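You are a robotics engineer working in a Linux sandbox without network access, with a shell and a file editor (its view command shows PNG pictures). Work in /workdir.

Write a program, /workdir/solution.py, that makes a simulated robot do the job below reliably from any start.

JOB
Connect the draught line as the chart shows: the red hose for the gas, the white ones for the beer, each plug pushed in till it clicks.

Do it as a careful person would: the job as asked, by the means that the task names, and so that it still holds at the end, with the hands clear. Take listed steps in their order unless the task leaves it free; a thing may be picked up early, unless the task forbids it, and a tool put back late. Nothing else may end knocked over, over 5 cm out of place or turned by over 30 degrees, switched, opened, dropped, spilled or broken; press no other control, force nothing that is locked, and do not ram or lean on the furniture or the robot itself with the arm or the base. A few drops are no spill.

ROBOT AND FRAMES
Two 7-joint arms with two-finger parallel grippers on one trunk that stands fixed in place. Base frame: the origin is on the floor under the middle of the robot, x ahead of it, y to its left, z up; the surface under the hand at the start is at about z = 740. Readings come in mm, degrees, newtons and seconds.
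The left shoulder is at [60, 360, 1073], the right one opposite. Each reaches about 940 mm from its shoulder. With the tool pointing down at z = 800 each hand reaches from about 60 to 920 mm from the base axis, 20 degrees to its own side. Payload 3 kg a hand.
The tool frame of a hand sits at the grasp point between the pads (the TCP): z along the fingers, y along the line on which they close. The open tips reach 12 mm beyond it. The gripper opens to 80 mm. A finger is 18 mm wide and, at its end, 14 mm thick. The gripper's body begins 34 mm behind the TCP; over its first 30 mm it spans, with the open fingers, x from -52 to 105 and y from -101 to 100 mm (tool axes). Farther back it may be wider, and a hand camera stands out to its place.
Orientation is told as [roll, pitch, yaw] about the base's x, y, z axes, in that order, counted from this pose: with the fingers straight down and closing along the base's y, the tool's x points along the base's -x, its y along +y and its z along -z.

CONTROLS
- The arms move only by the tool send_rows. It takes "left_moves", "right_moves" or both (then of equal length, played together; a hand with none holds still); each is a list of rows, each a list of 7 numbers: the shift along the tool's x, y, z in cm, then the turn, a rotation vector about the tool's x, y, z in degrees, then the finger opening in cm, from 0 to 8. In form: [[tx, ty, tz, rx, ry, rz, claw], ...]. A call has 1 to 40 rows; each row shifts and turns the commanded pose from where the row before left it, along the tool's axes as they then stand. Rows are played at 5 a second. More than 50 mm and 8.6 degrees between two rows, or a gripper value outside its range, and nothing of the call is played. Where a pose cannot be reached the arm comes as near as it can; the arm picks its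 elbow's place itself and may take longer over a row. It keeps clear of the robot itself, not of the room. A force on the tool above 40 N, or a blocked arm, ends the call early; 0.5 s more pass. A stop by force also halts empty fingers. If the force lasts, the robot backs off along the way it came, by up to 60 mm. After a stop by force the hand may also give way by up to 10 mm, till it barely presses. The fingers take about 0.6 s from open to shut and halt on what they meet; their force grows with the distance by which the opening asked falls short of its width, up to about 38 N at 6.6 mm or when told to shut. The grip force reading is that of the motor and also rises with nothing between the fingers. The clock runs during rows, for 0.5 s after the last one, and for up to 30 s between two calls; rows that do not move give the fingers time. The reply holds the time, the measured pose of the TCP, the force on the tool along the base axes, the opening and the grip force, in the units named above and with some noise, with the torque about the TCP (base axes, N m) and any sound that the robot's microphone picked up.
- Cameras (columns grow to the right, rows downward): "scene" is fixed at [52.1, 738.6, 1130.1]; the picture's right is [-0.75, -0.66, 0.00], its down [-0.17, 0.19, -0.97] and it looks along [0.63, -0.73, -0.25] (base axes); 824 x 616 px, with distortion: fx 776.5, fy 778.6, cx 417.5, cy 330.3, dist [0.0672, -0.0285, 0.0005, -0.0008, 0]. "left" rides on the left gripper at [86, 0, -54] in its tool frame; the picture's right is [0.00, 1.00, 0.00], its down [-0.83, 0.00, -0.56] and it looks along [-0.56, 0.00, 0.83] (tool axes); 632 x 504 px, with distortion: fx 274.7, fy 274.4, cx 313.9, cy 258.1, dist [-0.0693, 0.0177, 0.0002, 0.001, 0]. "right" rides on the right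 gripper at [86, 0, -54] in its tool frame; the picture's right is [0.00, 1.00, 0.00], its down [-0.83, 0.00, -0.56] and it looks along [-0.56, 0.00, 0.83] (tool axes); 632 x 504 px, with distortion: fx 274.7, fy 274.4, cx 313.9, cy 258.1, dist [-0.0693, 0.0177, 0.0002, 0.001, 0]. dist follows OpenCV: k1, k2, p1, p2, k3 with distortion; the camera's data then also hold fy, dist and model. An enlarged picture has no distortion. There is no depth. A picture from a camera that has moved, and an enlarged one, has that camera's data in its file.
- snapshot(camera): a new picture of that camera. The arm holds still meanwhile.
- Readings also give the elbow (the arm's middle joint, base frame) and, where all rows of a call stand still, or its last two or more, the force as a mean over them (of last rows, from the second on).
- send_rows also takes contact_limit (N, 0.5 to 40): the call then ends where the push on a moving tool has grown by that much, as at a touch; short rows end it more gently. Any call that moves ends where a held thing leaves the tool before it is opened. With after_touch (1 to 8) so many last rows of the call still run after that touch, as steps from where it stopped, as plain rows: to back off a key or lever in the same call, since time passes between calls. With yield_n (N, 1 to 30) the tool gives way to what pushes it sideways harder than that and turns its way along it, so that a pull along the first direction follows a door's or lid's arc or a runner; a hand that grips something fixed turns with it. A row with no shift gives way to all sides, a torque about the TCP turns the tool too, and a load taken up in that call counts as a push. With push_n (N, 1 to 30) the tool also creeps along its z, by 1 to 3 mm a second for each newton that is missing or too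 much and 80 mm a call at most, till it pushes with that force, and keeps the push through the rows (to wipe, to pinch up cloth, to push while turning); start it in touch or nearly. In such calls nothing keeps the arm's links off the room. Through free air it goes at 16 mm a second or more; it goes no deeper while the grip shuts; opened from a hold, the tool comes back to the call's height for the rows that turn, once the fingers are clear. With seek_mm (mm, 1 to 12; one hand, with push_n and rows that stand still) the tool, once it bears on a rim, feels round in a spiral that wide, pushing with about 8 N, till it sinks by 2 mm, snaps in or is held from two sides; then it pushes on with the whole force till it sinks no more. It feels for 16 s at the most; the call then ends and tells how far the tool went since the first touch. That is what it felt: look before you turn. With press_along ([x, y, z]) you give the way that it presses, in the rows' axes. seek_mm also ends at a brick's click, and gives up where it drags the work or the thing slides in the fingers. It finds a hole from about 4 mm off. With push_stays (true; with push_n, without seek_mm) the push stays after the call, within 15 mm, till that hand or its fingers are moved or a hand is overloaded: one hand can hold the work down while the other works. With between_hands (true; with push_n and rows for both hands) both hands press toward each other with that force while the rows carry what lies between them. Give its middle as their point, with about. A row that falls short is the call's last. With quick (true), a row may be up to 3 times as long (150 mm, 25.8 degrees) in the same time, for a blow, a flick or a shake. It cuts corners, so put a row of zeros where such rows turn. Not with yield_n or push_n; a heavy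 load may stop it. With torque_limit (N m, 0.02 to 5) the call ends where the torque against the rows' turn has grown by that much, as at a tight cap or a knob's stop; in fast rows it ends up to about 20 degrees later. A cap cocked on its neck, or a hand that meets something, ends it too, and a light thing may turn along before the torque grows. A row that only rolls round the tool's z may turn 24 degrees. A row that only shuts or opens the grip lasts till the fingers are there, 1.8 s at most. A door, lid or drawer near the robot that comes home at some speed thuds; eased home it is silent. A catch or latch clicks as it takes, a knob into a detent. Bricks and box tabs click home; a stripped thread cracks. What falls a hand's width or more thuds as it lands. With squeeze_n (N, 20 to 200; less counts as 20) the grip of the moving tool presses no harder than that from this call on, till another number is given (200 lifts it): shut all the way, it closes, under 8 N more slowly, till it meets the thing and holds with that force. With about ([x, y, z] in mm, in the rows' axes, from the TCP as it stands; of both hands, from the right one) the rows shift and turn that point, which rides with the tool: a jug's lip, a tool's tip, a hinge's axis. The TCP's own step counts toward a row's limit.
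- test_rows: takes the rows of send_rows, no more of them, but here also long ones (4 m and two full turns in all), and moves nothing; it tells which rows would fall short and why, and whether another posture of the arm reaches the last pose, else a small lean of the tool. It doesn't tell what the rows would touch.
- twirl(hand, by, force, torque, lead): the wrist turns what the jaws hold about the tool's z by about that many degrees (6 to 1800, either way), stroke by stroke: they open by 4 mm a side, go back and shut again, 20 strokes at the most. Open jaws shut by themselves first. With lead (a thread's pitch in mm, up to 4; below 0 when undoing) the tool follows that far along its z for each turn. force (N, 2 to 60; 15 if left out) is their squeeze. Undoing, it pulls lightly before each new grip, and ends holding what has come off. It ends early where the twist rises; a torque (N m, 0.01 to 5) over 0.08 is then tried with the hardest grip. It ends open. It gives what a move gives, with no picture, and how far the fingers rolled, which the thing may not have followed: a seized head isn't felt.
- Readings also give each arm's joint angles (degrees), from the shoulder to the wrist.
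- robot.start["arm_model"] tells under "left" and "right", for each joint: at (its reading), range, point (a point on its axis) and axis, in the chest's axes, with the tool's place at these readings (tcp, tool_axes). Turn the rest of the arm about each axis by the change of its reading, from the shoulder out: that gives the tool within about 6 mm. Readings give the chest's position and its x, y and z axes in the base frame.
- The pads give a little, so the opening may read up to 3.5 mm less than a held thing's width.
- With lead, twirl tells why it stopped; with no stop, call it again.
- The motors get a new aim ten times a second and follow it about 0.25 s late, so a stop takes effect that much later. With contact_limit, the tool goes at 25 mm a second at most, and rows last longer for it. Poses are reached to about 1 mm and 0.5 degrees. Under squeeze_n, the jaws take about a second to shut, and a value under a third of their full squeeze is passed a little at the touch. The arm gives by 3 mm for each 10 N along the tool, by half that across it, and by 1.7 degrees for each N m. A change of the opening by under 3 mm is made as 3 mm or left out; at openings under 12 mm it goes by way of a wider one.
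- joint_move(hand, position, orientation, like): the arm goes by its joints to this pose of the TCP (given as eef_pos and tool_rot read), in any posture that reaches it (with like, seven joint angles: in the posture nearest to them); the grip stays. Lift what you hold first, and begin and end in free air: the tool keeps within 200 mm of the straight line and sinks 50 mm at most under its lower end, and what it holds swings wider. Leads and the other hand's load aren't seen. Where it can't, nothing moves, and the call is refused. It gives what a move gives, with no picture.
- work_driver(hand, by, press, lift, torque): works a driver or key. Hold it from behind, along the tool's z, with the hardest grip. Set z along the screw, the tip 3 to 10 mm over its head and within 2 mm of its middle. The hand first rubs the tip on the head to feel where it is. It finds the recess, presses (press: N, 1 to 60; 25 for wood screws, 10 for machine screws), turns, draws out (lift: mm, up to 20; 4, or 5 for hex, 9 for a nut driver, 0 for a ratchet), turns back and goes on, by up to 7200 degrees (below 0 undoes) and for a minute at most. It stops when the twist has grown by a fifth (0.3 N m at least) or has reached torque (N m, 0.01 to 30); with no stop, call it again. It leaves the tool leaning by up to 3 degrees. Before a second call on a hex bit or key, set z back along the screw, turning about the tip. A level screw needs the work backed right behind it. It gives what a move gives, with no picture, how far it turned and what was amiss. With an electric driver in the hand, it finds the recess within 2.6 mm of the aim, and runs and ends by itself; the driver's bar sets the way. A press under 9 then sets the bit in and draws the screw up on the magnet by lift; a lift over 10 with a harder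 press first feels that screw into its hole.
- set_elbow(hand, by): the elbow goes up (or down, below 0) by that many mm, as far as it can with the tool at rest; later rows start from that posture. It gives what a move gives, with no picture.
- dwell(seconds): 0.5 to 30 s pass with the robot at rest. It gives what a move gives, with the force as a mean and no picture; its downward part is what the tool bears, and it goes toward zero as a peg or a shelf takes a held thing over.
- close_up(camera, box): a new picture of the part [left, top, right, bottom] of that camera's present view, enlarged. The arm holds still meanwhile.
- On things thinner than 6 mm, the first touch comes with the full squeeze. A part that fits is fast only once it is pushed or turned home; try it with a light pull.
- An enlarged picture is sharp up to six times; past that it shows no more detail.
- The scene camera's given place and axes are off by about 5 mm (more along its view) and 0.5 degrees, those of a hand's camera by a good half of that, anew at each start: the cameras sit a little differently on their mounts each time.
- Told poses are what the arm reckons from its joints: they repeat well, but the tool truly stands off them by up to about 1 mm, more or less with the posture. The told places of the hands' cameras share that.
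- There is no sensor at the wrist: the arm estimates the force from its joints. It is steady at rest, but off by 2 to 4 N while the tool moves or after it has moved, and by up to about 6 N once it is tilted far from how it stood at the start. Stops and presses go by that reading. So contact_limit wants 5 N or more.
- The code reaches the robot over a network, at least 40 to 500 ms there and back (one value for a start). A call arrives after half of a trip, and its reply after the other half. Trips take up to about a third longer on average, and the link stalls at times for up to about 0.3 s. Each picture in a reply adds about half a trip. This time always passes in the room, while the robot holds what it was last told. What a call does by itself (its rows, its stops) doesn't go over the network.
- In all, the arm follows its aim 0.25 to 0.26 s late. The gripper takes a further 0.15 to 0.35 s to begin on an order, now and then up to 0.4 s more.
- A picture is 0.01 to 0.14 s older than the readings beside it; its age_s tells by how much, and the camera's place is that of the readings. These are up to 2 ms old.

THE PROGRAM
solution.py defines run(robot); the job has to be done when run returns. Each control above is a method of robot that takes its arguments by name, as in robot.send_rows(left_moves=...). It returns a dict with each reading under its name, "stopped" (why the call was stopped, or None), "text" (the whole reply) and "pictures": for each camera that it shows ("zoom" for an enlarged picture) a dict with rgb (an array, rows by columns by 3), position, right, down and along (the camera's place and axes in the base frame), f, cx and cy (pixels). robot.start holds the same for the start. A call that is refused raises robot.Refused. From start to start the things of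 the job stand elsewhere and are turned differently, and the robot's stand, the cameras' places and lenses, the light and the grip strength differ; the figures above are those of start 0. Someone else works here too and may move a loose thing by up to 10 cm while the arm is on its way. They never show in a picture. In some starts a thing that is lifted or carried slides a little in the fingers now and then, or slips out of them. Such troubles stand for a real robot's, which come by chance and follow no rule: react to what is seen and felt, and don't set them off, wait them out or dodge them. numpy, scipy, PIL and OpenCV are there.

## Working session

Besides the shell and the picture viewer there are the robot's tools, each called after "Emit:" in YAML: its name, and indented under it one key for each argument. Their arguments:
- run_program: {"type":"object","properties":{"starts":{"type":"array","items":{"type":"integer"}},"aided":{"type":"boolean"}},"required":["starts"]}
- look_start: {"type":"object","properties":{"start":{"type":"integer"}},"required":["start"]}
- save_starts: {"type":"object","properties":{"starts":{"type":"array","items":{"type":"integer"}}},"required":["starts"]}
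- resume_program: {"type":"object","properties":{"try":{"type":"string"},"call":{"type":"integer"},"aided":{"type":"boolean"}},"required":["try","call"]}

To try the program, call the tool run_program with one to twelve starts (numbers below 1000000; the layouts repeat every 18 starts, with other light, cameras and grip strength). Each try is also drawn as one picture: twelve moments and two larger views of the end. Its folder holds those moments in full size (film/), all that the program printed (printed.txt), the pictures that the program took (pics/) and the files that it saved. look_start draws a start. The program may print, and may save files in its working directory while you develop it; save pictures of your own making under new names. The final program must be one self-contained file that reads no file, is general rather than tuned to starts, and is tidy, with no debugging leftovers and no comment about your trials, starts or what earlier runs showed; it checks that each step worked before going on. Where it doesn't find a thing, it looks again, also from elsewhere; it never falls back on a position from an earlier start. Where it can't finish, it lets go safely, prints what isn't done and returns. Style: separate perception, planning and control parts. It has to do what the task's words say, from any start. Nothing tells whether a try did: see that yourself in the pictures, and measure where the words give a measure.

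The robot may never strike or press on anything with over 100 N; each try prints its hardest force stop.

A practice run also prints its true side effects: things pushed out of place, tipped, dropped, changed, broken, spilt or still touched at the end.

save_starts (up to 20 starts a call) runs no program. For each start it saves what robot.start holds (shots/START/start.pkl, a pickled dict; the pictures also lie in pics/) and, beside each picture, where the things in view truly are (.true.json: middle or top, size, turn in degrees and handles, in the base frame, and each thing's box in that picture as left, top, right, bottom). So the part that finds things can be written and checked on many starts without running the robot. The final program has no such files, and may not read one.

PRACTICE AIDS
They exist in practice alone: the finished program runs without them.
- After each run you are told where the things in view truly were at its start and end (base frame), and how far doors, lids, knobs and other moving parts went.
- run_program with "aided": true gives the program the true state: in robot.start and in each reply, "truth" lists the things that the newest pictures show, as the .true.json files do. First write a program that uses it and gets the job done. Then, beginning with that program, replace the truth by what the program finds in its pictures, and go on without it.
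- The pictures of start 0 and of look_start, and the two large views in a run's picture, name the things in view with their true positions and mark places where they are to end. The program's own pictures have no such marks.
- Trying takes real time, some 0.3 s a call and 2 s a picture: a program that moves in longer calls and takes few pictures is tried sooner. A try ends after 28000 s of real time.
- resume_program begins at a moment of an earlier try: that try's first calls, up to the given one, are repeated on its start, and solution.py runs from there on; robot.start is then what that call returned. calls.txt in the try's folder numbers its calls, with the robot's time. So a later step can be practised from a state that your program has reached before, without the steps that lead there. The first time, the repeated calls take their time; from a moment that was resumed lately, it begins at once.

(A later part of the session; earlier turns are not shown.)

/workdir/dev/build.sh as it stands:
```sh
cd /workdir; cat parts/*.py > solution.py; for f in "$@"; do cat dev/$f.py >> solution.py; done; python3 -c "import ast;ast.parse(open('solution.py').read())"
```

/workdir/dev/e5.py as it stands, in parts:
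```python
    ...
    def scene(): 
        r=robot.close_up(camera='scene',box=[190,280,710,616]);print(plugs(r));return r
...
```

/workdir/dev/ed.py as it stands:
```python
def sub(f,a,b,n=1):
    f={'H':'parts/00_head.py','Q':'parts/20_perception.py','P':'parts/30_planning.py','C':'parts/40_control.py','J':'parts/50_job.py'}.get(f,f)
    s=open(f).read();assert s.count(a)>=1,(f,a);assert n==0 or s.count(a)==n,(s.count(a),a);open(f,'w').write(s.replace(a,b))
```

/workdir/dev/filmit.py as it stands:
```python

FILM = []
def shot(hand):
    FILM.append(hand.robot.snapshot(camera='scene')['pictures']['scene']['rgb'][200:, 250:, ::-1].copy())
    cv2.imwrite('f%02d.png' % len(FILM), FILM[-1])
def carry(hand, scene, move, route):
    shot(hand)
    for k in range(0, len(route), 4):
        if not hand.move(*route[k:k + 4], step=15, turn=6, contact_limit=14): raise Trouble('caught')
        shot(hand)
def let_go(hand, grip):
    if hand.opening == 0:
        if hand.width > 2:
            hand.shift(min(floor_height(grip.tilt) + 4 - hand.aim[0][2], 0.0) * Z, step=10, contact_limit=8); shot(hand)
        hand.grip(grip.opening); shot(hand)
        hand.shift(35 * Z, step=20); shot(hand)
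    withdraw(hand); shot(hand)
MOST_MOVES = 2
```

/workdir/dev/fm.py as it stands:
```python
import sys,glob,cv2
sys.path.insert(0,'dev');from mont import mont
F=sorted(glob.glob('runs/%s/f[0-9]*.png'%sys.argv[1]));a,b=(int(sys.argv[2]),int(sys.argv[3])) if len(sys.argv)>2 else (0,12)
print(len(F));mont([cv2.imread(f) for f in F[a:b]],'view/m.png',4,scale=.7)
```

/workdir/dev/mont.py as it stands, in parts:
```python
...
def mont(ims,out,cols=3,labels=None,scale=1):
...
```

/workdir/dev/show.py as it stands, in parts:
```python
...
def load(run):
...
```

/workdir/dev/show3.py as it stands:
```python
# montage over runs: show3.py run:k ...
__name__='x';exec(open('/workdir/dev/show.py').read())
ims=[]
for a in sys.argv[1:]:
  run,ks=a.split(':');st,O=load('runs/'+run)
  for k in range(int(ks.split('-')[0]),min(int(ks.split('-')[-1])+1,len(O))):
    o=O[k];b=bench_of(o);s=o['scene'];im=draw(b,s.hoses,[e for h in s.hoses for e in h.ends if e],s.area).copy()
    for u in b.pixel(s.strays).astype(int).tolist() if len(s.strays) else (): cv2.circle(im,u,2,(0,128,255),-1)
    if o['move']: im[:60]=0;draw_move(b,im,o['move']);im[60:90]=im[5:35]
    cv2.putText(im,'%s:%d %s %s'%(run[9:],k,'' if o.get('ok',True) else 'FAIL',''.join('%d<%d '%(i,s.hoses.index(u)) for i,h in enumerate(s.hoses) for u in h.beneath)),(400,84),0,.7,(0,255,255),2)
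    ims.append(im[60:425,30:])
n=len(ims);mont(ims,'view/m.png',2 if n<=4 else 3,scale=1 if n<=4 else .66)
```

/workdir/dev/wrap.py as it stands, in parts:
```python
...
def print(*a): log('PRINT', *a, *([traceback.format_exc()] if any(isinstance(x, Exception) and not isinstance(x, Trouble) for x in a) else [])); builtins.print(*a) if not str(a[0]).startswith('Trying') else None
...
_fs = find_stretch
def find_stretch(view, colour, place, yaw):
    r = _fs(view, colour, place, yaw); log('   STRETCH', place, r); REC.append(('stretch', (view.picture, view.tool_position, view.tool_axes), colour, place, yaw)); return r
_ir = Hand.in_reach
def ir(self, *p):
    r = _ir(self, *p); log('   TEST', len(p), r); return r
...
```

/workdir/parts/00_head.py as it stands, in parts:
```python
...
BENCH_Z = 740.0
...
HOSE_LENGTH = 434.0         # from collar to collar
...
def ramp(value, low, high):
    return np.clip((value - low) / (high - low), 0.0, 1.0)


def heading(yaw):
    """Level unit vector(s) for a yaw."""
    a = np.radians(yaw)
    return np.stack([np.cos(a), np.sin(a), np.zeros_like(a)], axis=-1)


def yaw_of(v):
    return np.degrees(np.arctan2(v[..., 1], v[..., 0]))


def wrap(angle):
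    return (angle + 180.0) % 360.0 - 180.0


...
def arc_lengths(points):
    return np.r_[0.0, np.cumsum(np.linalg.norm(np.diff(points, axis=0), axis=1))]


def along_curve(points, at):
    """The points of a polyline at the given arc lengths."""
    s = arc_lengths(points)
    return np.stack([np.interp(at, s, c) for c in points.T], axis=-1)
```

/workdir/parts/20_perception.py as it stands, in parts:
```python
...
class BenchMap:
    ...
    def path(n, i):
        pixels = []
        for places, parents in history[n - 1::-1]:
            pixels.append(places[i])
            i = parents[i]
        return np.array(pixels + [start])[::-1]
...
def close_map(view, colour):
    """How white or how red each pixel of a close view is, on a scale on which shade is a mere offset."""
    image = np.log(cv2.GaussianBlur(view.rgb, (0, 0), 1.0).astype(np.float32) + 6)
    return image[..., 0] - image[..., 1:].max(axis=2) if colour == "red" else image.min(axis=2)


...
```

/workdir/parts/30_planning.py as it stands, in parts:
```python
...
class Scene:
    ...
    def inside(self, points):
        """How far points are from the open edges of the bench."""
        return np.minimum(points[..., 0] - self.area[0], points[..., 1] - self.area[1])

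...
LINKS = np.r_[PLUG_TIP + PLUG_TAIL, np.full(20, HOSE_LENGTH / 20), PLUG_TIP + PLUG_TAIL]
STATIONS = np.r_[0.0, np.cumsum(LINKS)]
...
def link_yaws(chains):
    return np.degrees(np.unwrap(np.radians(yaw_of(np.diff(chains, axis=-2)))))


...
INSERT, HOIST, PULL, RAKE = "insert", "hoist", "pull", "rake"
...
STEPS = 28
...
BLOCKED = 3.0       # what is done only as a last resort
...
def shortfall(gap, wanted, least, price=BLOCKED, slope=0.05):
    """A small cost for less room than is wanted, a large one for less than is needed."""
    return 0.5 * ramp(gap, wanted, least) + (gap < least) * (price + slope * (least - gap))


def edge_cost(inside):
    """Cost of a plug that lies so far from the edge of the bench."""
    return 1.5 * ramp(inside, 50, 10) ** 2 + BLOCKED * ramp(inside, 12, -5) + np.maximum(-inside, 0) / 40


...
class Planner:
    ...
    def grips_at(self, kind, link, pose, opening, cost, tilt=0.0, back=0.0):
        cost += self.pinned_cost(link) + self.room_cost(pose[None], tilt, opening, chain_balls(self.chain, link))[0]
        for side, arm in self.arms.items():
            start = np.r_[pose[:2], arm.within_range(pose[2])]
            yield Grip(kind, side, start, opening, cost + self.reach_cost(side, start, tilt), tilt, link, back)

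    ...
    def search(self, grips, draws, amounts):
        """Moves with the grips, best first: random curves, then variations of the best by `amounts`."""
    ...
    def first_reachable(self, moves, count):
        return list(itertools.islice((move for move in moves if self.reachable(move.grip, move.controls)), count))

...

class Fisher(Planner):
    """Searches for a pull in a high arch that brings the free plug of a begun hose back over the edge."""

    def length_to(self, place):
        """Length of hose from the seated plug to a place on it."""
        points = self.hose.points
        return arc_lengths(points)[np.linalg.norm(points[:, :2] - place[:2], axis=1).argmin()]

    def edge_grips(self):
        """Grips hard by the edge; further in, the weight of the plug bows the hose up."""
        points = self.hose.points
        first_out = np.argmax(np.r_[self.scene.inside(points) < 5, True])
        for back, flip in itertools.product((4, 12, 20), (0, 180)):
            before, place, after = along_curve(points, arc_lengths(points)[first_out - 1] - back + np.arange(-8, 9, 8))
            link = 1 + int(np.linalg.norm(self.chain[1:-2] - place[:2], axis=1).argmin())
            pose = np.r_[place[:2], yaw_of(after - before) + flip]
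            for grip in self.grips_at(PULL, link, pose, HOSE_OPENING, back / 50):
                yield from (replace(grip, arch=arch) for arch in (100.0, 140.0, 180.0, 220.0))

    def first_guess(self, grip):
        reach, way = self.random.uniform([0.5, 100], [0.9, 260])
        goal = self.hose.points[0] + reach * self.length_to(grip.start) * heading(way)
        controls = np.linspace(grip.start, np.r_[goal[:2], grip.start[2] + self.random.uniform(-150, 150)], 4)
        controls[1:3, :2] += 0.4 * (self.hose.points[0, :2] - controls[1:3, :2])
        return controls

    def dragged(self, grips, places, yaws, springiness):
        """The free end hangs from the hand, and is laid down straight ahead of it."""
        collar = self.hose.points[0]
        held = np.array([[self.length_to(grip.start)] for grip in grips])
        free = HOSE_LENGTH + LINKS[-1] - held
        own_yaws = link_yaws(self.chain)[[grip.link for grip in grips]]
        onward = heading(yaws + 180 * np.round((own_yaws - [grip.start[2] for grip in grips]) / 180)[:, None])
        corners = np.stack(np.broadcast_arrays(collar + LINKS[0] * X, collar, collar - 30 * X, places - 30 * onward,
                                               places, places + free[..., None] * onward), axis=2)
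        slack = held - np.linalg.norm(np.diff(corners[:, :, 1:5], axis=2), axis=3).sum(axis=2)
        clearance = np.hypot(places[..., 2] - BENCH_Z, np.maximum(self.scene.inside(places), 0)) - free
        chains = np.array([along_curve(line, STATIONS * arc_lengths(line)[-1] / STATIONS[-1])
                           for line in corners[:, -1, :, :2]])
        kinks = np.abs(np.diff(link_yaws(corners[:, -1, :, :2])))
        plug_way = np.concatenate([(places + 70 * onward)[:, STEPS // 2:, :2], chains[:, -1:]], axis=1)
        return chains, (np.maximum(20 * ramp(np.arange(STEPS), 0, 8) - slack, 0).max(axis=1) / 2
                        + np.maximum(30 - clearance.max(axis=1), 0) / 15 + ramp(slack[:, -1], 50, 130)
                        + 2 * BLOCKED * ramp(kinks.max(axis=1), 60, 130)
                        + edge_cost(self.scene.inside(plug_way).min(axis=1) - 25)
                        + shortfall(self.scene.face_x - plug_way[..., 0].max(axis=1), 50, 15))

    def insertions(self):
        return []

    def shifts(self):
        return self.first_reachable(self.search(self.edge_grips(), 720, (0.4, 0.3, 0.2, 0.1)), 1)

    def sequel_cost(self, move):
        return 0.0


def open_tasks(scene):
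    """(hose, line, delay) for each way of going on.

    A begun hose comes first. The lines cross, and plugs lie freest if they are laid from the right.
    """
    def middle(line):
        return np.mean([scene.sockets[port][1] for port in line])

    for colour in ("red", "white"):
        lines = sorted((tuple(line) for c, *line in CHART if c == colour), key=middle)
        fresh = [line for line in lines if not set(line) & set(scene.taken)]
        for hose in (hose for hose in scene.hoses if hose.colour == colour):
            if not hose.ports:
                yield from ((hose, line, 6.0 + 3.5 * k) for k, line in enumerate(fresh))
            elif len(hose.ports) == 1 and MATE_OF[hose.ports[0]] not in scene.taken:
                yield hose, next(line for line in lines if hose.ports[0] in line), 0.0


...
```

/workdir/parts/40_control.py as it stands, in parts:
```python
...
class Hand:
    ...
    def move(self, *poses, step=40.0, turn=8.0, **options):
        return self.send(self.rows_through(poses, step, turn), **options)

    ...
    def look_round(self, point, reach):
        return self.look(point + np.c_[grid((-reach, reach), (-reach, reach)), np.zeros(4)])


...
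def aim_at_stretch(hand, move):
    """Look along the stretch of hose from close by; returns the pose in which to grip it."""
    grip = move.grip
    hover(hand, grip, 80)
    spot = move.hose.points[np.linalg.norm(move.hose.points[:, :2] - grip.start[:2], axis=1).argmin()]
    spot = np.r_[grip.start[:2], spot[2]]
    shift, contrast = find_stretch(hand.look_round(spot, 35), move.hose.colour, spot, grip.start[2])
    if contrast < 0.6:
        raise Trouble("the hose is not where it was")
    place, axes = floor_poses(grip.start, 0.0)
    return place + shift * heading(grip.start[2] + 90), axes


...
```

View /workdir/view/m.png

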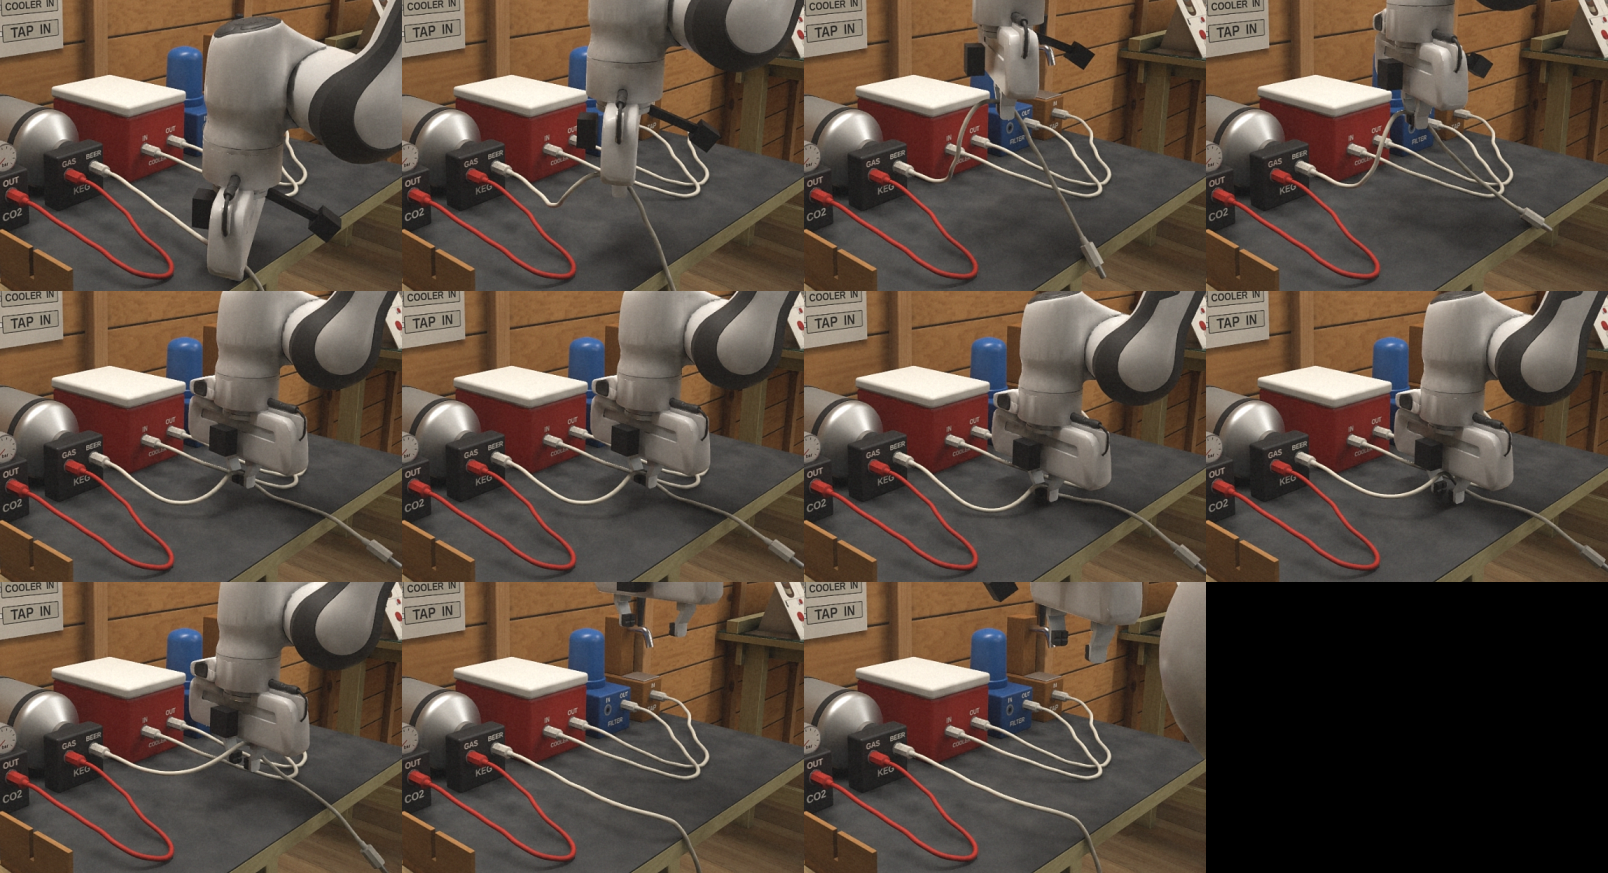

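```bash
cd /workdir && export OMP_NUM_THREADS=1 && python - <<'E'
f='/workdir/parts/30_planning.py';s=open(f).read()
a=s.index('class Fisher(');b=s.index('def open_tasks')
s=s[:a]+'''class Fisher(Planner):
    """Searches for a pull in a high arch that brings the dangling plug of a begun hose back on the bench."""

    def length_to(self, place):
        """Length of hose from the seated plug to a place on it."""
        points = self.hose.points
        return arc_lengths(points)[np.linalg.norm(points[:, :2] - place[:2], axis=1).argmin()]

    def edge_grips(self):
        """Grips near the edge, with the fingers wide enough for a hose that springs askew."""
        points = self.hose.points
        last_inside = np.argmax(np.r_[self.scene.inside(points) < 5, True]) - 1
        for back, flip in itertools.product((8, 18, 28), (0, 180)):
            before, place, after = along_curve(points, arc_lengths(points)[last_inside] - back + np.arange(-8, 9, 8))
            link = 1 + int(np.linalg.norm(self.chain[1:-2] - place[:2], axis=1).argmin())
            for grip in self.grips_at(PULL, link, np.r_[place[:2], yaw_of(after - before) + flip], 50.0, 0.0):
                yield from (replace(grip, arch=arch) for arch in (100.0, 130.0, 160.0, 190.0))

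    def first_guess(self, grip):
        reaches = self.random.uniform([0.3, 0.3, 0.6], [0.9, 1.1, 0.9]) * self.length_to(grip.start)
        ways = 180 + self.random.choice((-1, 1)) * self.random.uniform([0, 30, -20], [90, 110, 50])
        places = self.hose.points[0] + reaches[:, None] * heading(ways)
        turn = self.random.uniform(-170, 170) * self.random.uniform(0.6, 1.4, 3)
        return np.r_[[grip.start], np.c_[places[:, :2], grip.start[2] + turn]]

    def plug_way(self, places, free, yaws):
        """The way of the plug from the top of the arch on: it hangs toward `yaws`, then is pushed or drawn along."""
        reaches = np.sqrt(np.maximum(free ** 2 - (places[..., 2] - BENCH_Z) ** 2, (0.45 * free) ** 2))
        way = []
        for k in range(STEPS // 2, STEPS):
            toward = yaw_of(way[-1] - places[:, k]) if way else yaws
            way.append(places[:, k] + reaches[:, k, None] * heading(toward))
        return np.stack(way, axis=1)

    def dragged(self, grips, places, yaws, springiness):
        collar, top = self.hose.points[0], STEPS // 2
        held = np.array([[self.length_to(grip.start)] for grip in grips])
        free = HOSE_LENGTH + LINKS[-1] - held
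        own_yaws = link_yaws(self.chain)[[grip.link for grip in grips]]
        onward = heading(yaws + 180 * np.round((own_yaws - [grip.start[2] for grip in grips]) / 180)[:, None])
        corners = np.stack(np.broadcast_arrays(collar, collar - 30 * X, places - 30 * onward, places), axis=2)
        slack = held - np.linalg.norm(np.diff(corners, axis=2), axis=3).sum(axis=2)
        clearance = np.hypot(places[:, top, 2] - BENCH_Z, np.maximum(self.scene.inside(places[:, top]), 0)) - free[:, 0]
        hanging = yaw_of(onward[:, top] + heading(yaw_of(places[:, top] - collar)))
        ways = np.array([self.plug_way(places, free, hanging + doubt) for doubt in (0, -35, 35)])
        lines = np.concatenate([corners[:, -1, :1] + LINKS[0] * X, corners[:, -1], ways[0, :, -1:]], axis=1)[..., :2]
        kinks = np.abs(np.diff(link_yaws(lines)))[:, 1:]
        cost = (np.maximum(20 * ramp(np.arange(STEPS), 0, 8) - slack, 0).max(axis=1) / 2
                + np.maximum(30 - clearance, 0) / 15 + ramp(slack[:, -1], 50, 130)
                + BLOCKED * ramp(kinks - [20, 70, 20], 0, 60).sum(axis=1)
                + edge_cost(self.scene.inside(ways).min(axis=2) - 15).max(axis=0)
                + shortfall(self.scene.face_x - ways[..., 0].max(axis=2), 50, 15).mean(axis=0))
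        return np.array([along_curve(line, STATIONS * arc_lengths(line)[-1] / STATIONS[-1]) for line in lines]), cost

    def insertions(self):
        return []

    def shifts(self):
        return self.first_reachable(self.search(self.edge_grips(), 1200, (0.5, 0.4, 0.3, 0.2)), 1)

    def sequel_cost(self, move):
        return 0.0


'''+s[b:]
open(f,'w').write(s)
E
python dev/plan.py 048_start166:{17,19,23,42,44,48,50,55} 049_start166:3
```

```text
048_start166:17 beneath [[], [], [1], []] strays 0 ('pull', 3, 0.0, 50.0, np.float64(6.1)) 5s
048_start166:19 beneath [[], [], [1], []] strays 0 ('pull', 3, 0.0, 50.0, np.float64(2.2)) 5s
048_start166:23 beneath [[], [], [1], []] strays 0 ('pull', 3, 0.0, 50.0, np.float64(4.2)) 5s
048_start166:42 beneath [[], [3], [1, 3], []] strays 0 ('pull', 3, 0.0, 50.0, np.float64(4.3)) 5s
048_start166:44 beneath [[], [3], [1, 3], []] strays 0 ('pull', 3, 0.0, 50.0, np.float64(2.8)) 5s
048_start166:48 beneath [[], [3], [1, 3], []] strays 0 ('pull', 3, 0.0, 50.0, np.float64(8.4)) 5s
048_start166:50 beneath [[], [3], [1, 3], []] strays 0 ('pull', 3, 0.0, 50.0, np.float64(8.2)) 5s
048_start166:55 beneath [[], [3], [1, 3], []] strays 0 ('pull', 3, 0.0, 50.0, np.float64(7.6)) 5s
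049_start166:3 beneath [[], [], [1], []] strays 0 ('pull', 3, 0.0, 50.0, np.float64(8.0)) 5s
```

View /workdir/view/m.png

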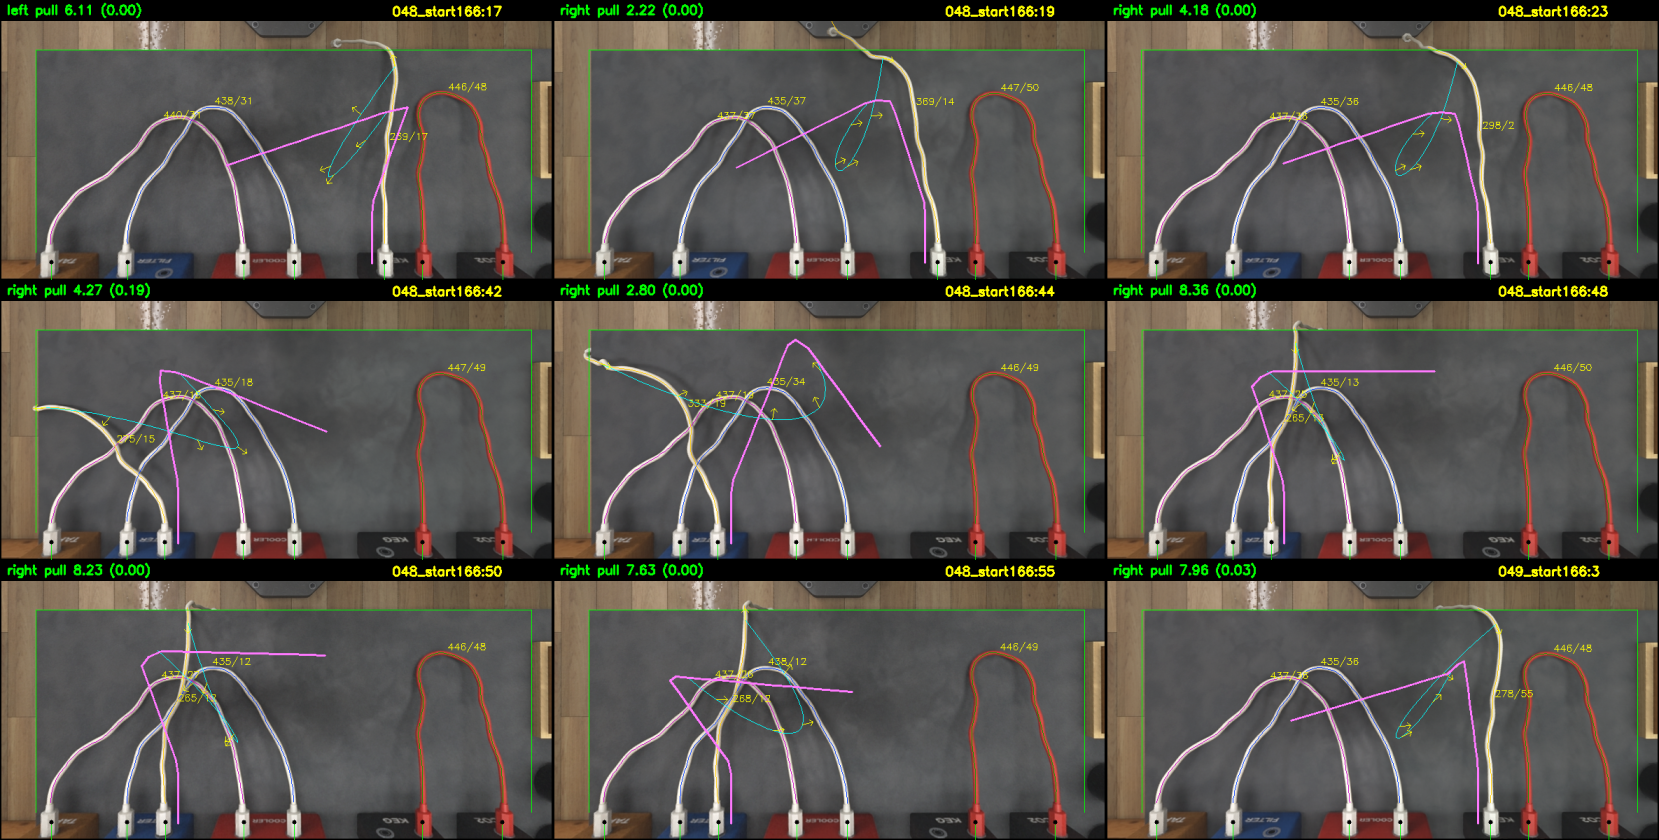

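```bash
cd /workdir && sh dev/build.sh wrap res filmit
```

```text
(no output)
```

Emit:
resume_program:
  try: "048_start166"
  call: 382

```text
start 166: the program ran to its end; ended at 1083 s after 69 calls; force stops 0; side effects: none; picture: runs/051_start166/film.png
truly, at the start (base frame, mm): red hose middle [580.0, 205.0, 744.0]; hose plug middle [598.0, 72.0, 748.0], turned 23.0 degrees; hose plug middle [651.0, 91.0, 748.0], turned 23.0 degrees; white hose middle [484.0, 150.0, 744.0]; hose plug middle [457.0, 18.0, 748.0], turned 4.0 degrees; hose plug middle [513.0, 18.0, 748.0], turned 4.0 degrees; white hose middle [655.0, -266.0, 744.0]; hose plug middle [603.0, -156.0, 748.0], turned 36.0 degrees; hose plug middle [652.0, -128.0, 748.0], turned 38.0 degrees; white hose middle [506.0, -193.0, 744.0]; hose plug middle [447.0, -72.0, 748.0], turned 18.0 degrees; hose plug middle [501.0, -59.0, 748.0], turned 18.0 degrees; notched divider middle [515.0, 345.0, 780.0], turned 0.0 degrees; stubby bottle middle [647.0, 357.0, 824.0], turned -15.0 degrees; stubby bottle middle [647.0, 443.0, 824.0], turned -40.0 degrees; stubby bottle middle [733.0, 357.0, 824.0], turned -65.0 degrees
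truly, at the end (base frame, mm): red hose middle [551.0, 204.0, 770.0]; hose plug middle [679.0, 149.0, 792.0], turned -91.0 degrees; hose plug middle [679.0, 250.0, 792.0], turned -89.0 degrees; white hose middle [568.0, -37.0, 773.0]; hose plug middle [679.0, -176.0, 792.0], turned -76.0 degrees; hose plug middle [679.0, 101.0, 792.0], turned -146.0 degrees; white hose middle [566.0, -187.0, 768.0]; hose plug middle [679.0, -77.0, 792.0], turned 3.0 degrees; hose plug middle [679.0, -320.0, 792.0], turned -84.0 degrees; white hose middle [560.0, -118.0, 768.0]; hose plug middle [679.0, -13.0, 792.0], turned 12.0 degrees; hose plug middle [679.0, -224.0, 792.0], turned 60.0 degrees; thumb nut middle [462.0, 430.0, 747.0], turned -90.0 degrees; notched divider middle [515.0, 345.0, 780.0], turned 0.0 degrees; locking peg middle [517.0, 446.0, 749.0], turned -90.0 degrees; locking peg middle [565.0, 462.0, 749.0], turned -90.0 degrees
Not done: KEG BEER to FILTER IN
pI presses 0 cpu 12
```

```bash
cd /workdir && python dev/fm.py 051_start166;  grep -v "^   [0-9]" runs/051_start166/log.txt | grep -v SCENE| cut -c1-200
```

```text
17
MOVE pull white left None link 12 [ 422.8  134.5 -167.8] cost 5.44 0.00 [491.3 123.1 -80.4]
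   STRETCH [422.8 134.5 743. ] (np.float64(14.0), np.float32(0.78593206))
   TEST 19 True
MOVE insert white left FILTER IN link 21 [472.3 -70.3 -82.5] cost 1.78 0.97 [ 611.5 -175.6    0. ]
   FIT [473.2 -78.6 748.3] -82.1 pitch 0.0 from [473.2 -77.7 748.3] -82.5 q 0.96
   FIT [472.8 -78.2 748.8] -83.2 pitch 2.6 from [473.2 -78.6 748.3] -82.1 q 0.84
   TEST 22 True
PRINT Not done: KEG BEER to FILTER IN
```

View /workdir/view/m.png

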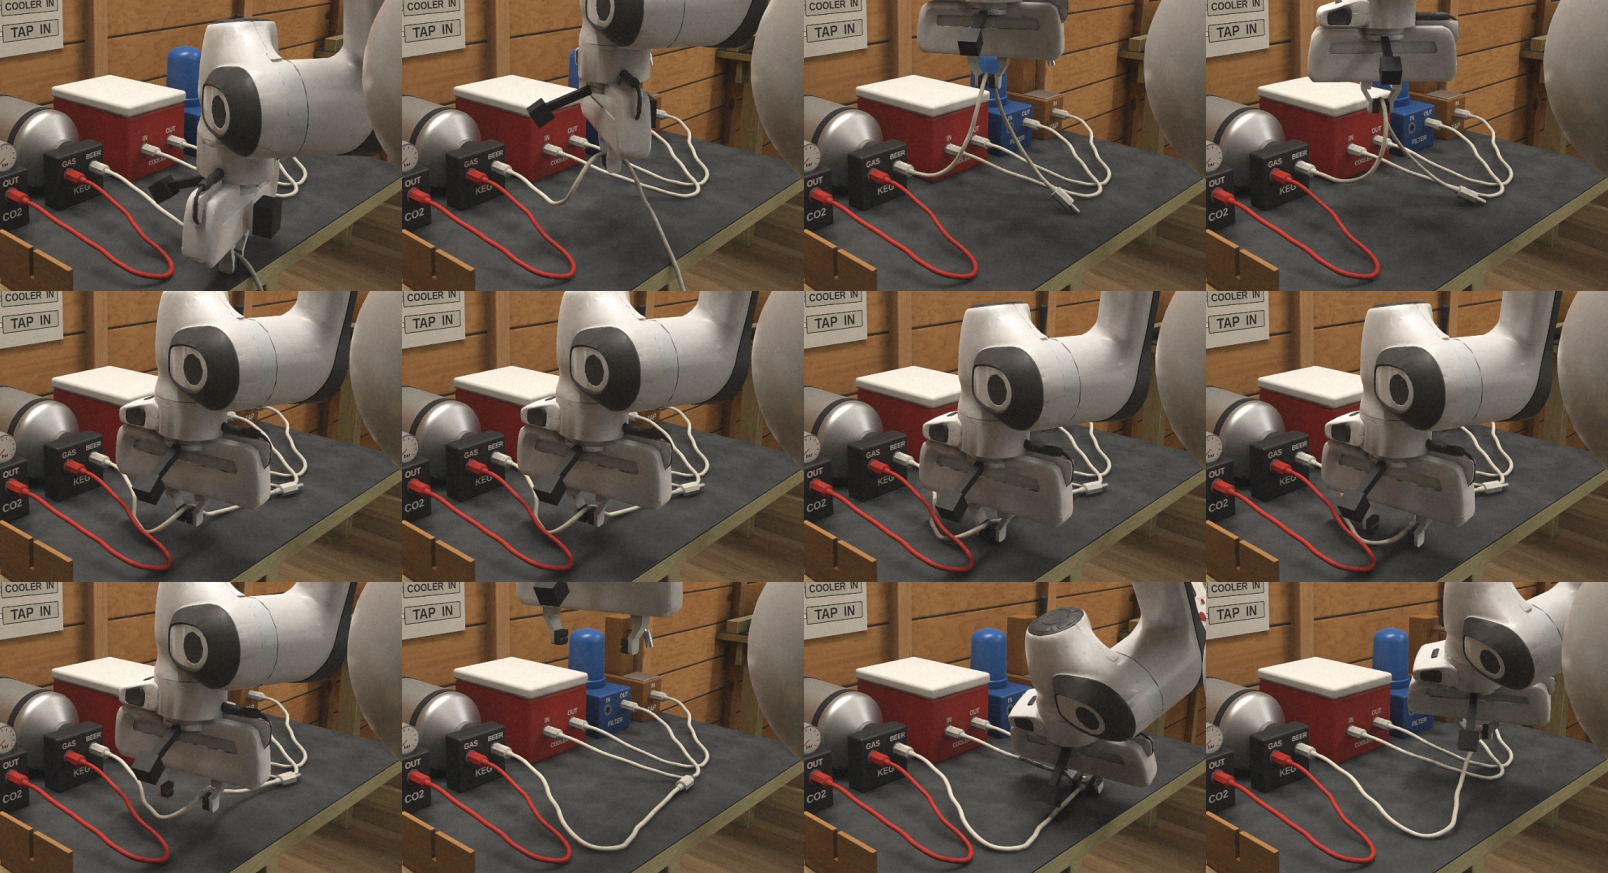

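```bash
cd /workdir && export OMP_NUM_THREADS=1 && cat > /tmp/e.py <<'E'
exec(open('/workdir/dev/ed.py').read())
sub('Q','''def find_stretch(view, colour, place, yaw):
    """How far to the left of `place` a stretch of hose with that yaw runs, and how clearly (0 to 1)."""
    image, shifts = close_map(view, colour), np.arange(-14, 14.1, 1.0)
''','''def find_stretch(view, colour, place, yaw, search=14.0):
    """How far to the left of `place` a stretch of hose with that yaw runs, and how clearly (0 to 1)."""
    image, shifts = close_map(view, colour), np.arange(-search, search + 0.1, 1.0)
''')
sub('C','''    shift, contrast = find_stretch(hand.look_round(spot, 35), move.hose.colour, spot, grip.start[2])
''','''    search = grip.opening / 2 + 4
    shift, contrast = find_stretch(hand.look_round(spot, search + 21), move.hose.colour, spot, grip.start[2], search)
''')
sub('dev/wrap.py','''def find_stretch(view, colour, place, yaw):
    r = _fs(view, colour, place, yaw)''','''def find_stretch(view, colour, place, yaw, *a):
    r = _fs(view, colour, place, yaw, *a)''')
E
python /tmp/e.py; sh dev/build.sh wrap res; python - <<'E'
import pickle
S=pickle.load(open('/workdir/runs/048_start166/states.pkl','rb'))
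C={float(l.split()[1]):l.split()[0] for l in open('/workdir/runs/048_start166/calls.txt') if l[0].isdigit()}
print([(k,C[t]) for k,t in enumerate(S)][44:])
E
```

```text
[(44, '753'), (45, '783'), (46, '792'), (47, '812'), (48, '831'), (49, '850'), (50, '859'), (51, '867'), (52, '887'), (53, '895'), (54, '915'), (55, '923'), (56, '932'), (57, '952'), (58, '961'), (59, '964')]
```

Emit:
resume_program:
  try: "048_start166"
  call: 358

```text
start 166: the program ran to its end; ended at 1052 s after 72 calls; force stops 0; side effects: none; picture: runs/052_start166/film.png
truly, at the start (base frame, mm): red hose middle [580.0, 205.0, 744.0]; hose plug middle [598.0, 72.0, 748.0], turned 23.0 degrees; hose plug middle [651.0, 91.0, 748.0], turned 23.0 degrees; white hose middle [484.0, 150.0, 744.0]; hose plug middle [457.0, 18.0, 748.0], turned 4.0 degrees; hose plug middle [513.0, 18.0, 748.0], turned 4.0 degrees; white hose middle [655.0, -266.0, 744.0]; hose plug middle [603.0, -156.0, 748.0], turned 36.0 degrees; hose plug middle [652.0, -128.0, 748.0], turned 38.0 degrees; white hose middle [506.0, -193.0, 744.0]; hose plug middle [447.0, -72.0, 748.0], turned 18.0 degrees; hose plug middle [501.0, -59.0, 748.0], turned 18.0 degrees; notched divider middle [515.0, 345.0, 780.0], turned 0.0 degrees; stubby bottle middle [647.0, 357.0, 824.0], turned -15.0 degrees; stubby bottle middle [647.0, 443.0, 824.0], turned -40.0 degrees; stubby bottle middle [733.0, 357.0, 824.0], turned -65.0 degrees
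truly, at the end (base frame, mm): red hose middle [551.0, 200.0, 770.0]; hose plug middle [679.0, 149.0, 792.0], turned -92.0 degrees; hose plug middle [679.0, 250.0, 792.0], turned -89.0 degrees; white hose middle [569.0, -37.0, 774.0]; hose plug middle [679.0, -176.0, 792.0], turned -89.0 degrees; hose plug middle [679.0, 101.0, 792.0], turned -102.0 degrees; white hose middle [566.0, -187.0, 768.0]; hose plug middle [679.0, -77.0, 792.0], turned 3.0 degrees; hose plug middle [679.0, -320.0, 792.0], turned -84.0 degrees; white hose middle [560.0, -118.0, 768.0]; hose plug middle [679.0, -13.0, 792.0], turned 12.0 degrees; hose plug middle [679.0, -224.0, 792.0], turned 60.0 degrees; thumb nut middle [462.0, 430.0, 747.0], turned -90.0 degrees; notched divider middle [515.0, 345.0, 780.0], turned 0.0 degrees; locking peg middle [517.0, 446.0, 749.0], turned -90.0 degrees; locking peg middle [565.0, 462.0, 749.0], turned -90.0 degrees
All four lines are connected.
pII presses 0 cpu 15
```

Emit:
resume_program:
  try: "048_start166"
  call: 437

```text
start 166: the program ran to its end; ended at 1210 s after 48 calls; force stops 0; side effects: none; picture: runs/053_start166/film.png
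truly, at the start (base frame, mm): red hose middle [580.0, 205.0, 744.0]; hose plug middle [598.0, 72.0, 748.0], turned 23.0 degrees; hose plug middle [651.0, 91.0, 748.0], turned 23.0 degrees; white hose middle [484.0, 150.0, 744.0]; hose plug middle [457.0, 18.0, 748.0], turned 4.0 degrees; hose plug middle [513.0, 18.0, 748.0], turned 4.0 degrees; white hose middle [655.0, -266.0, 744.0]; hose plug middle [603.0, -156.0, 748.0], turned 36.0 degrees; hose plug middle [652.0, -128.0, 748.0], turned 38.0 degrees; white hose middle [506.0, -193.0, 744.0]; hose plug middle [447.0, -72.0, 748.0], turned 18.0 degrees; hose plug middle [501.0, -59.0, 748.0], turned 18.0 degrees; notched divider middle [515.0, 345.0, 780.0], turned 0.0 degrees; stubby bottle middle [647.0, 357.0, 824.0], turned -15.0 degrees; stubby bottle middle [647.0, 443.0, 824.0], turned -40.0 degrees; stubby bottle middle [733.0, 357.0, 824.0], turned -65.0 degrees
truly, at the end (base frame, mm): red hose middle [551.0, 200.0, 770.0]; hose plug middle [679.0, 149.0, 792.0], turned -91.0 degrees; hose plug middle [679.0, 250.0, 792.0], turned -89.0 degrees; white hose middle [571.0, -31.0, 771.0]; hose plug middle [679.0, -176.0, 792.0], turned -77.0 degrees; hose plug middle [678.0, 101.0, 792.0], turned 179.0 degrees; white hose middle [566.0, -187.0, 768.0]; hose plug middle [679.0, -77.0, 792.0], turned 3.0 degrees; hose plug middle [679.0, -320.0, 792.0], turned -83.0 degrees; white hose middle [560.0, -118.0, 768.0]; hose plug middle [679.0, -13.0, 792.0], turned 15.0 degrees; hose plug middle [679.0, -224.0, 792.0], turned 60.0 degrees; thumb nut middle [462.0, 485.0, 747.0], turned -90.0 degrees; thumb nut middle [462.0, 430.0, 747.0], turned -90.0 degrees; notched divider middle [515.0, 345.0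, 780.0], turned 0.0 degrees; locking peg middle [517.0, 446.0, 749.0], turned -90.0 degrees
All four lines are connected.
pI presses 0 cpu 9
```

Emit:
resume_program:
  try: "048_start166"
  call: 729

```text
start 166: the program ran to its end; ended at 2590 s after 306 calls; force stops 0; side effects: none; picture: runs/054_start166/film.png
truly, at the start (base frame, mm): red hose middle [580.0, 205.0, 744.0]; hose plug middle [598.0, 72.0, 748.0], turned 23.0 degrees; hose plug middle [651.0, 91.0, 748.0], turned 23.0 degrees; white hose middle [484.0, 150.0, 744.0]; hose plug middle [457.0, 18.0, 748.0], turned 4.0 degrees; hose plug middle [513.0, 18.0, 748.0], turned 4.0 degrees; white hose middle [655.0, -266.0, 744.0]; hose plug middle [603.0, -156.0, 748.0], turned 36.0 degrees; hose plug middle [652.0, -128.0, 748.0], turned 38.0 degrees; white hose middle [506.0, -193.0, 744.0]; hose plug middle [447.0, -72.0, 748.0], turned 18.0 degrees; hose plug middle [501.0, -59.0, 748.0], turned 18.0 degrees; notched divider middle [515.0, 345.0, 780.0], turned 0.0 degrees; stubby bottle middle [647.0, 357.0, 824.0], turned -15.0 degrees; stubby bottle middle [647.0, 443.0, 824.0], turned -40.0 degrees; stubby bottle middle [733.0, 357.0, 824.0], turned -65.0 degrees
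truly, at the end (base frame, mm): red hose middle [551.0, 200.0, 770.0]; hose plug middle [679.0, 149.0, 792.0], turned -93.0 degrees; hose plug middle [679.0, 250.0, 792.0], turned -89.0 degrees; white hose middle [557.0, -154.0, 772.0]; hose plug middle [655.0, -233.0, 749.0], turned -116.0 degrees; hose plug middle [679.0, -176.0, 792.0], turned -90.0 degrees; white hose middle [566.0, -187.0, 768.0]; hose plug middle [679.0, -77.0, 792.0], turned -46.0 degrees; hose plug middle [679.0, -320.0, 792.0], turned -71.0 degrees; white hose middle [560.0, -119.0, 768.0]; hose plug middle [679.0, -13.0, 792.0], turned -59.0 degrees; hose plug middle [679.0, -224.0, 792.0], turned 16.0 degrees; thumb nut middle [462.0, 485.0, 747.0], turned -90.0 degrees; thumb nut middle [462.0, 430.0, 747.0], turned -90.0 degrees; notched divider middle [515.0, 345.0, 780.0], turned 0.0 degrees; locking peg middle [517.0, 446.0, 749.0], turned -90.0 degrees
Not done: KEG BEER to FILTER IN
pr!r!r!r!r!r!r!p!r!r!r!p!r!r!r!r!r!p!r!r!r!r!r!r!r!p!r!rp!p! presses 0 cpu 149
```

```bash
cd /workdir && export OMP_NUM_THREADS=1 && python dev/show3.py 054_start166:0-3 054_start166:8-9 054_start166:29-31; grep -v "^   [0-9]" runs/054_start166/log.txt | grep -v SCENE| cut -c1-160 | head -40; grep PRINT runs/054_start166/log.txt | sort | uniq -c
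```

```text
MOVE pull white right None link 12 [ 511.2 -363.8  -88.1] cost 6.50 0.22 [ 449.8 -147.4   78.8]
   STRETCH [ 511.2 -363.8  743. ] (np.float64(0.0), np.float32(0.99971455))
   TEST 19 True
MOVE rake white right None link None [ 588.5 -145.5    0. ] cost 26.27 0.72 [ 552.5 -145.5    0. ]
   STRETCH [ 563.9 -152.9  769.7] (np.float64(-14.0), np.float32(0.55496377))
PRINT Trying anew: the hose is not where it was
MOVE rake white left None link None [ 588.1 -144.4    0. ] cost 28.05 1.33 [ 553.9 -144.4    0. ]
   STRETCH [ 565.7 -154.6  771. ] (np.float64(-14.0), np.float32(0.99847084))
PRINT Trying anew: the hose is not where it was
MOVE rake white right None link None [ 588.9 -144.     0. ] cost 30.27 2.81 [ 554.1 -144.     0. ]
   STRETCH [ 565.6 -153.4  770.7] (np.float64(-14.0), np.float32(0.9997426))
PRINT Trying anew: the hose is not where it was
MOVE rake white left None link None [ 588.  -145.2    0. ] cost 33.41 4.99 [ 553.9 -145.2    0. ]
   STRETCH [ 565.2 -155.5  771. ] (np.float64(-14.0), np.float32(0.9526911))
PRINT Trying anew: the hose is not where it was
MOVE rake white right None link None [ 589.  -144.4    0. ] cost 38.59 9.18 [ 555.7 -144.4    0. ]
   STRETCH [ 564.  -150.8  769.4] (np.float64(-14.0), np.float32(0.77413464))
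PRINT Trying anew: the hose is not where it was
MOVE rake white right None link None [ 578.5 -145.     0. ] cost 37.79 7.41 [ 554.3 -145.     0. ]
   STRETCH [ 562.9 -149.3  768.4] (np.float64(0.0), np.float32(0.0))
PRINT Trying anew: the hose is not where it was
MOVE rake white right None link None [ 578.4 -145.3    0. ] cost 41.49 9.96 [ 552.9 -145.3    0. ]
   STRETCH [ 564.2 -152.5  769.7] (np.float64(-14.0), np.float32(0.30782914))
PRINT Trying anew: the hose is not where it was
PRINT Trying anew: no way to go on is in sight
MOVE pull white right None link 14 [ 545.6 -128.   -53.5] cost 27.63 0.94 [ 461.5 -135.2   -1.4]
   STRETCH [ 545.6 -128.   743. ] (np.float64(8.0), np.float32(0.51622576))
PRINT Trying anew: the hose is not where it was
MOVE rake white left None link None [ 589.6 -144.6    0. ] cost 46.19 12.81 [ 552.8 -144.6    0. ]
   STRETCH [ 564.7 -152.1  769.7] (np.float64(-14.0), np.float32(0.99589))
PRINT Trying anew: the hose is not where it was
PRINT Trying anew: no way to go on is in sight
PRINT Trying anew: no way to go on is in sight
MOVE rake white left None link None [ 579.5 -138.5    0. ] cost 41.35 7.28 [ 565.1 -138.5    0. ]
   STRETCH [ 566.4 -146.5  770.7] (np.float64(-12.0), np.float32(0.9818338))
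PRINT Trying anew: the hose is not where it was
PRINT Trying anew: no way to go on is in sight
PRINT Trying anew: no way to go on is in sight
MOVE rake white left None link None [ 580.1 -136.8    0. ] cost 45.31 9.04 [ 566.5 -136.8    0. ]
   STRETCH [ 565.4 -142.7  769.4] (np.float64(-11.0), np.float32(0.9750747))
      1 PRINT Not done: KEG BEER to FILTER IN
      9 PRINT Trying anew: no way to go on is in sight
      1 PRINT Trying anew: the fingers are 0 mm apart, not 6
      2 PRINT Trying anew: the fingers met something
     26 PRINT Trying anew: the hose is not where it was
```

View /workdir/view/m.png

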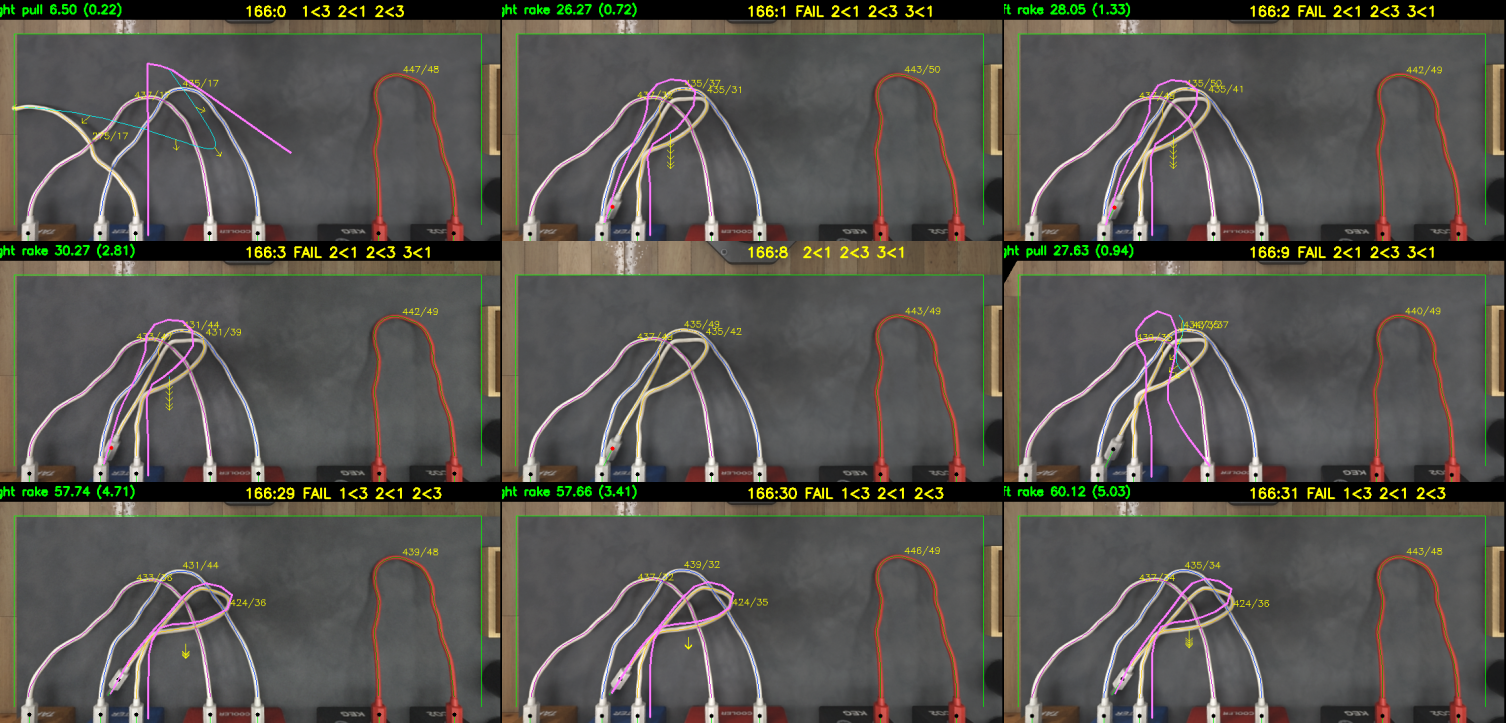

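```bash
cd /workdir && sed -i 's/range(0, len(route), 4)/range(0, len(route), 2)/; s/route\[k:k + 4\]/route[k:k + 2]/; s/MOST_MOVES = 2/MOST_MOVES = 1/' dev/filmit.py && sh dev/build.sh wrap res filmit
```

```text
(no output)
```

Emit:
resume_program:
  try: "048_start166"
  call: 729

```text
start 166: the program ran to its end; ended at 1959 s after 42 calls; force stops 0; side effects: none; picture: runs/055_start166/film.png
truly, at the start (base frame, mm): red hose middle [580.0, 205.0, 744.0]; hose plug middle [598.0, 72.0, 748.0], turned 23.0 degrees; hose plug middle [651.0, 91.0, 748.0], turned 23.0 degrees; white hose middle [484.0, 150.0, 744.0]; hose plug middle [457.0, 18.0, 748.0], turned 4.0 degrees; hose plug middle [513.0, 18.0, 748.0], turned 4.0 degrees; white hose middle [655.0, -266.0, 744.0]; hose plug middle [603.0, -156.0, 748.0], turned 36.0 degrees; hose plug middle [652.0, -128.0, 748.0], turned 38.0 degrees; white hose middle [506.0, -193.0, 744.0]; hose plug middle [447.0, -72.0, 748.0], turned 18.0 degrees; hose plug middle [501.0, -59.0, 748.0], turned 18.0 degrees; notched divider middle [515.0, 345.0, 780.0], turned 0.0 degrees; stubby bottle middle [647.0, 357.0, 824.0], turned -15.0 degrees; stubby bottle middle [647.0, 443.0, 824.0], turned -40.0 degrees; stubby bottle middle [733.0, 357.0, 824.0], turned -65.0 degrees
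truly, at the end (base frame, mm): red hose middle [551.0, 200.0, 770.0]; hose plug middle [679.0, 149.0, 792.0], turned -93.0 degrees; hose plug middle [679.0, 250.0, 792.0], turned -89.0 degrees; white hose middle [554.0, -164.0, 776.0]; hose plug middle [655.0, -248.0, 750.0], turned -108.0 degrees; hose plug middle [679.0, -176.0, 792.0], turned -91.0 degrees; white hose middle [566.0, -187.0, 768.0]; hose plug middle [679.0, -77.0, 792.0], turned -54.0 degrees; hose plug middle [679.0, -320.0, 792.0], turned -80.0 degrees; white hose middle [560.0, -119.0, 768.0]; hose plug middle [679.0, -13.0, 792.0], turned -62.0 degrees; hose plug middle [679.0, -224.0, 792.0], turned 15.0 degrees; thumb nut middle [462.0, 485.0, 747.0], turned -90.0 degrees; thumb nut middle [462.0, 430.0, 747.0], turned -90.0 degrees; notched divider middle [515.0, 345.0, 780.0], turned 0.0 degrees; locking peg middle [517.0, 446.0, 749.0], turned -90.0 degrees
Not done: KEG BEER to FILTER IN
p presses 0 cpu 5
```

```bash
cd /workdir && python - <<'E'
import sys,glob,cv2
sys.path.insert(0,'dev');from mont import mont
F=sorted(glob.glob('runs/055_start166/f[0-9]*.png'));print(len(F))
mont([cv2.imread(f)[20:330,130:530] for f in F[:10]+F[-2:]],'view/m.png',4,scale=1)
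E
grep -v "^   [0-9]" runs/055_start166/log.txt | grep -v SCENE| cut -c1-200
```

```text
14
MOVE pull white right None link 13 [ 512.  -364.7  -79.4] cost 4.87 0.09 [ 459.4 -176.8   89.2]
   STRETCH [ 512.  -364.7  743. ] (np.float64(0.0), np.float32(0.9969353))
   TEST 19 True
PRINT Not done: KEG BEER to FILTER IN
```

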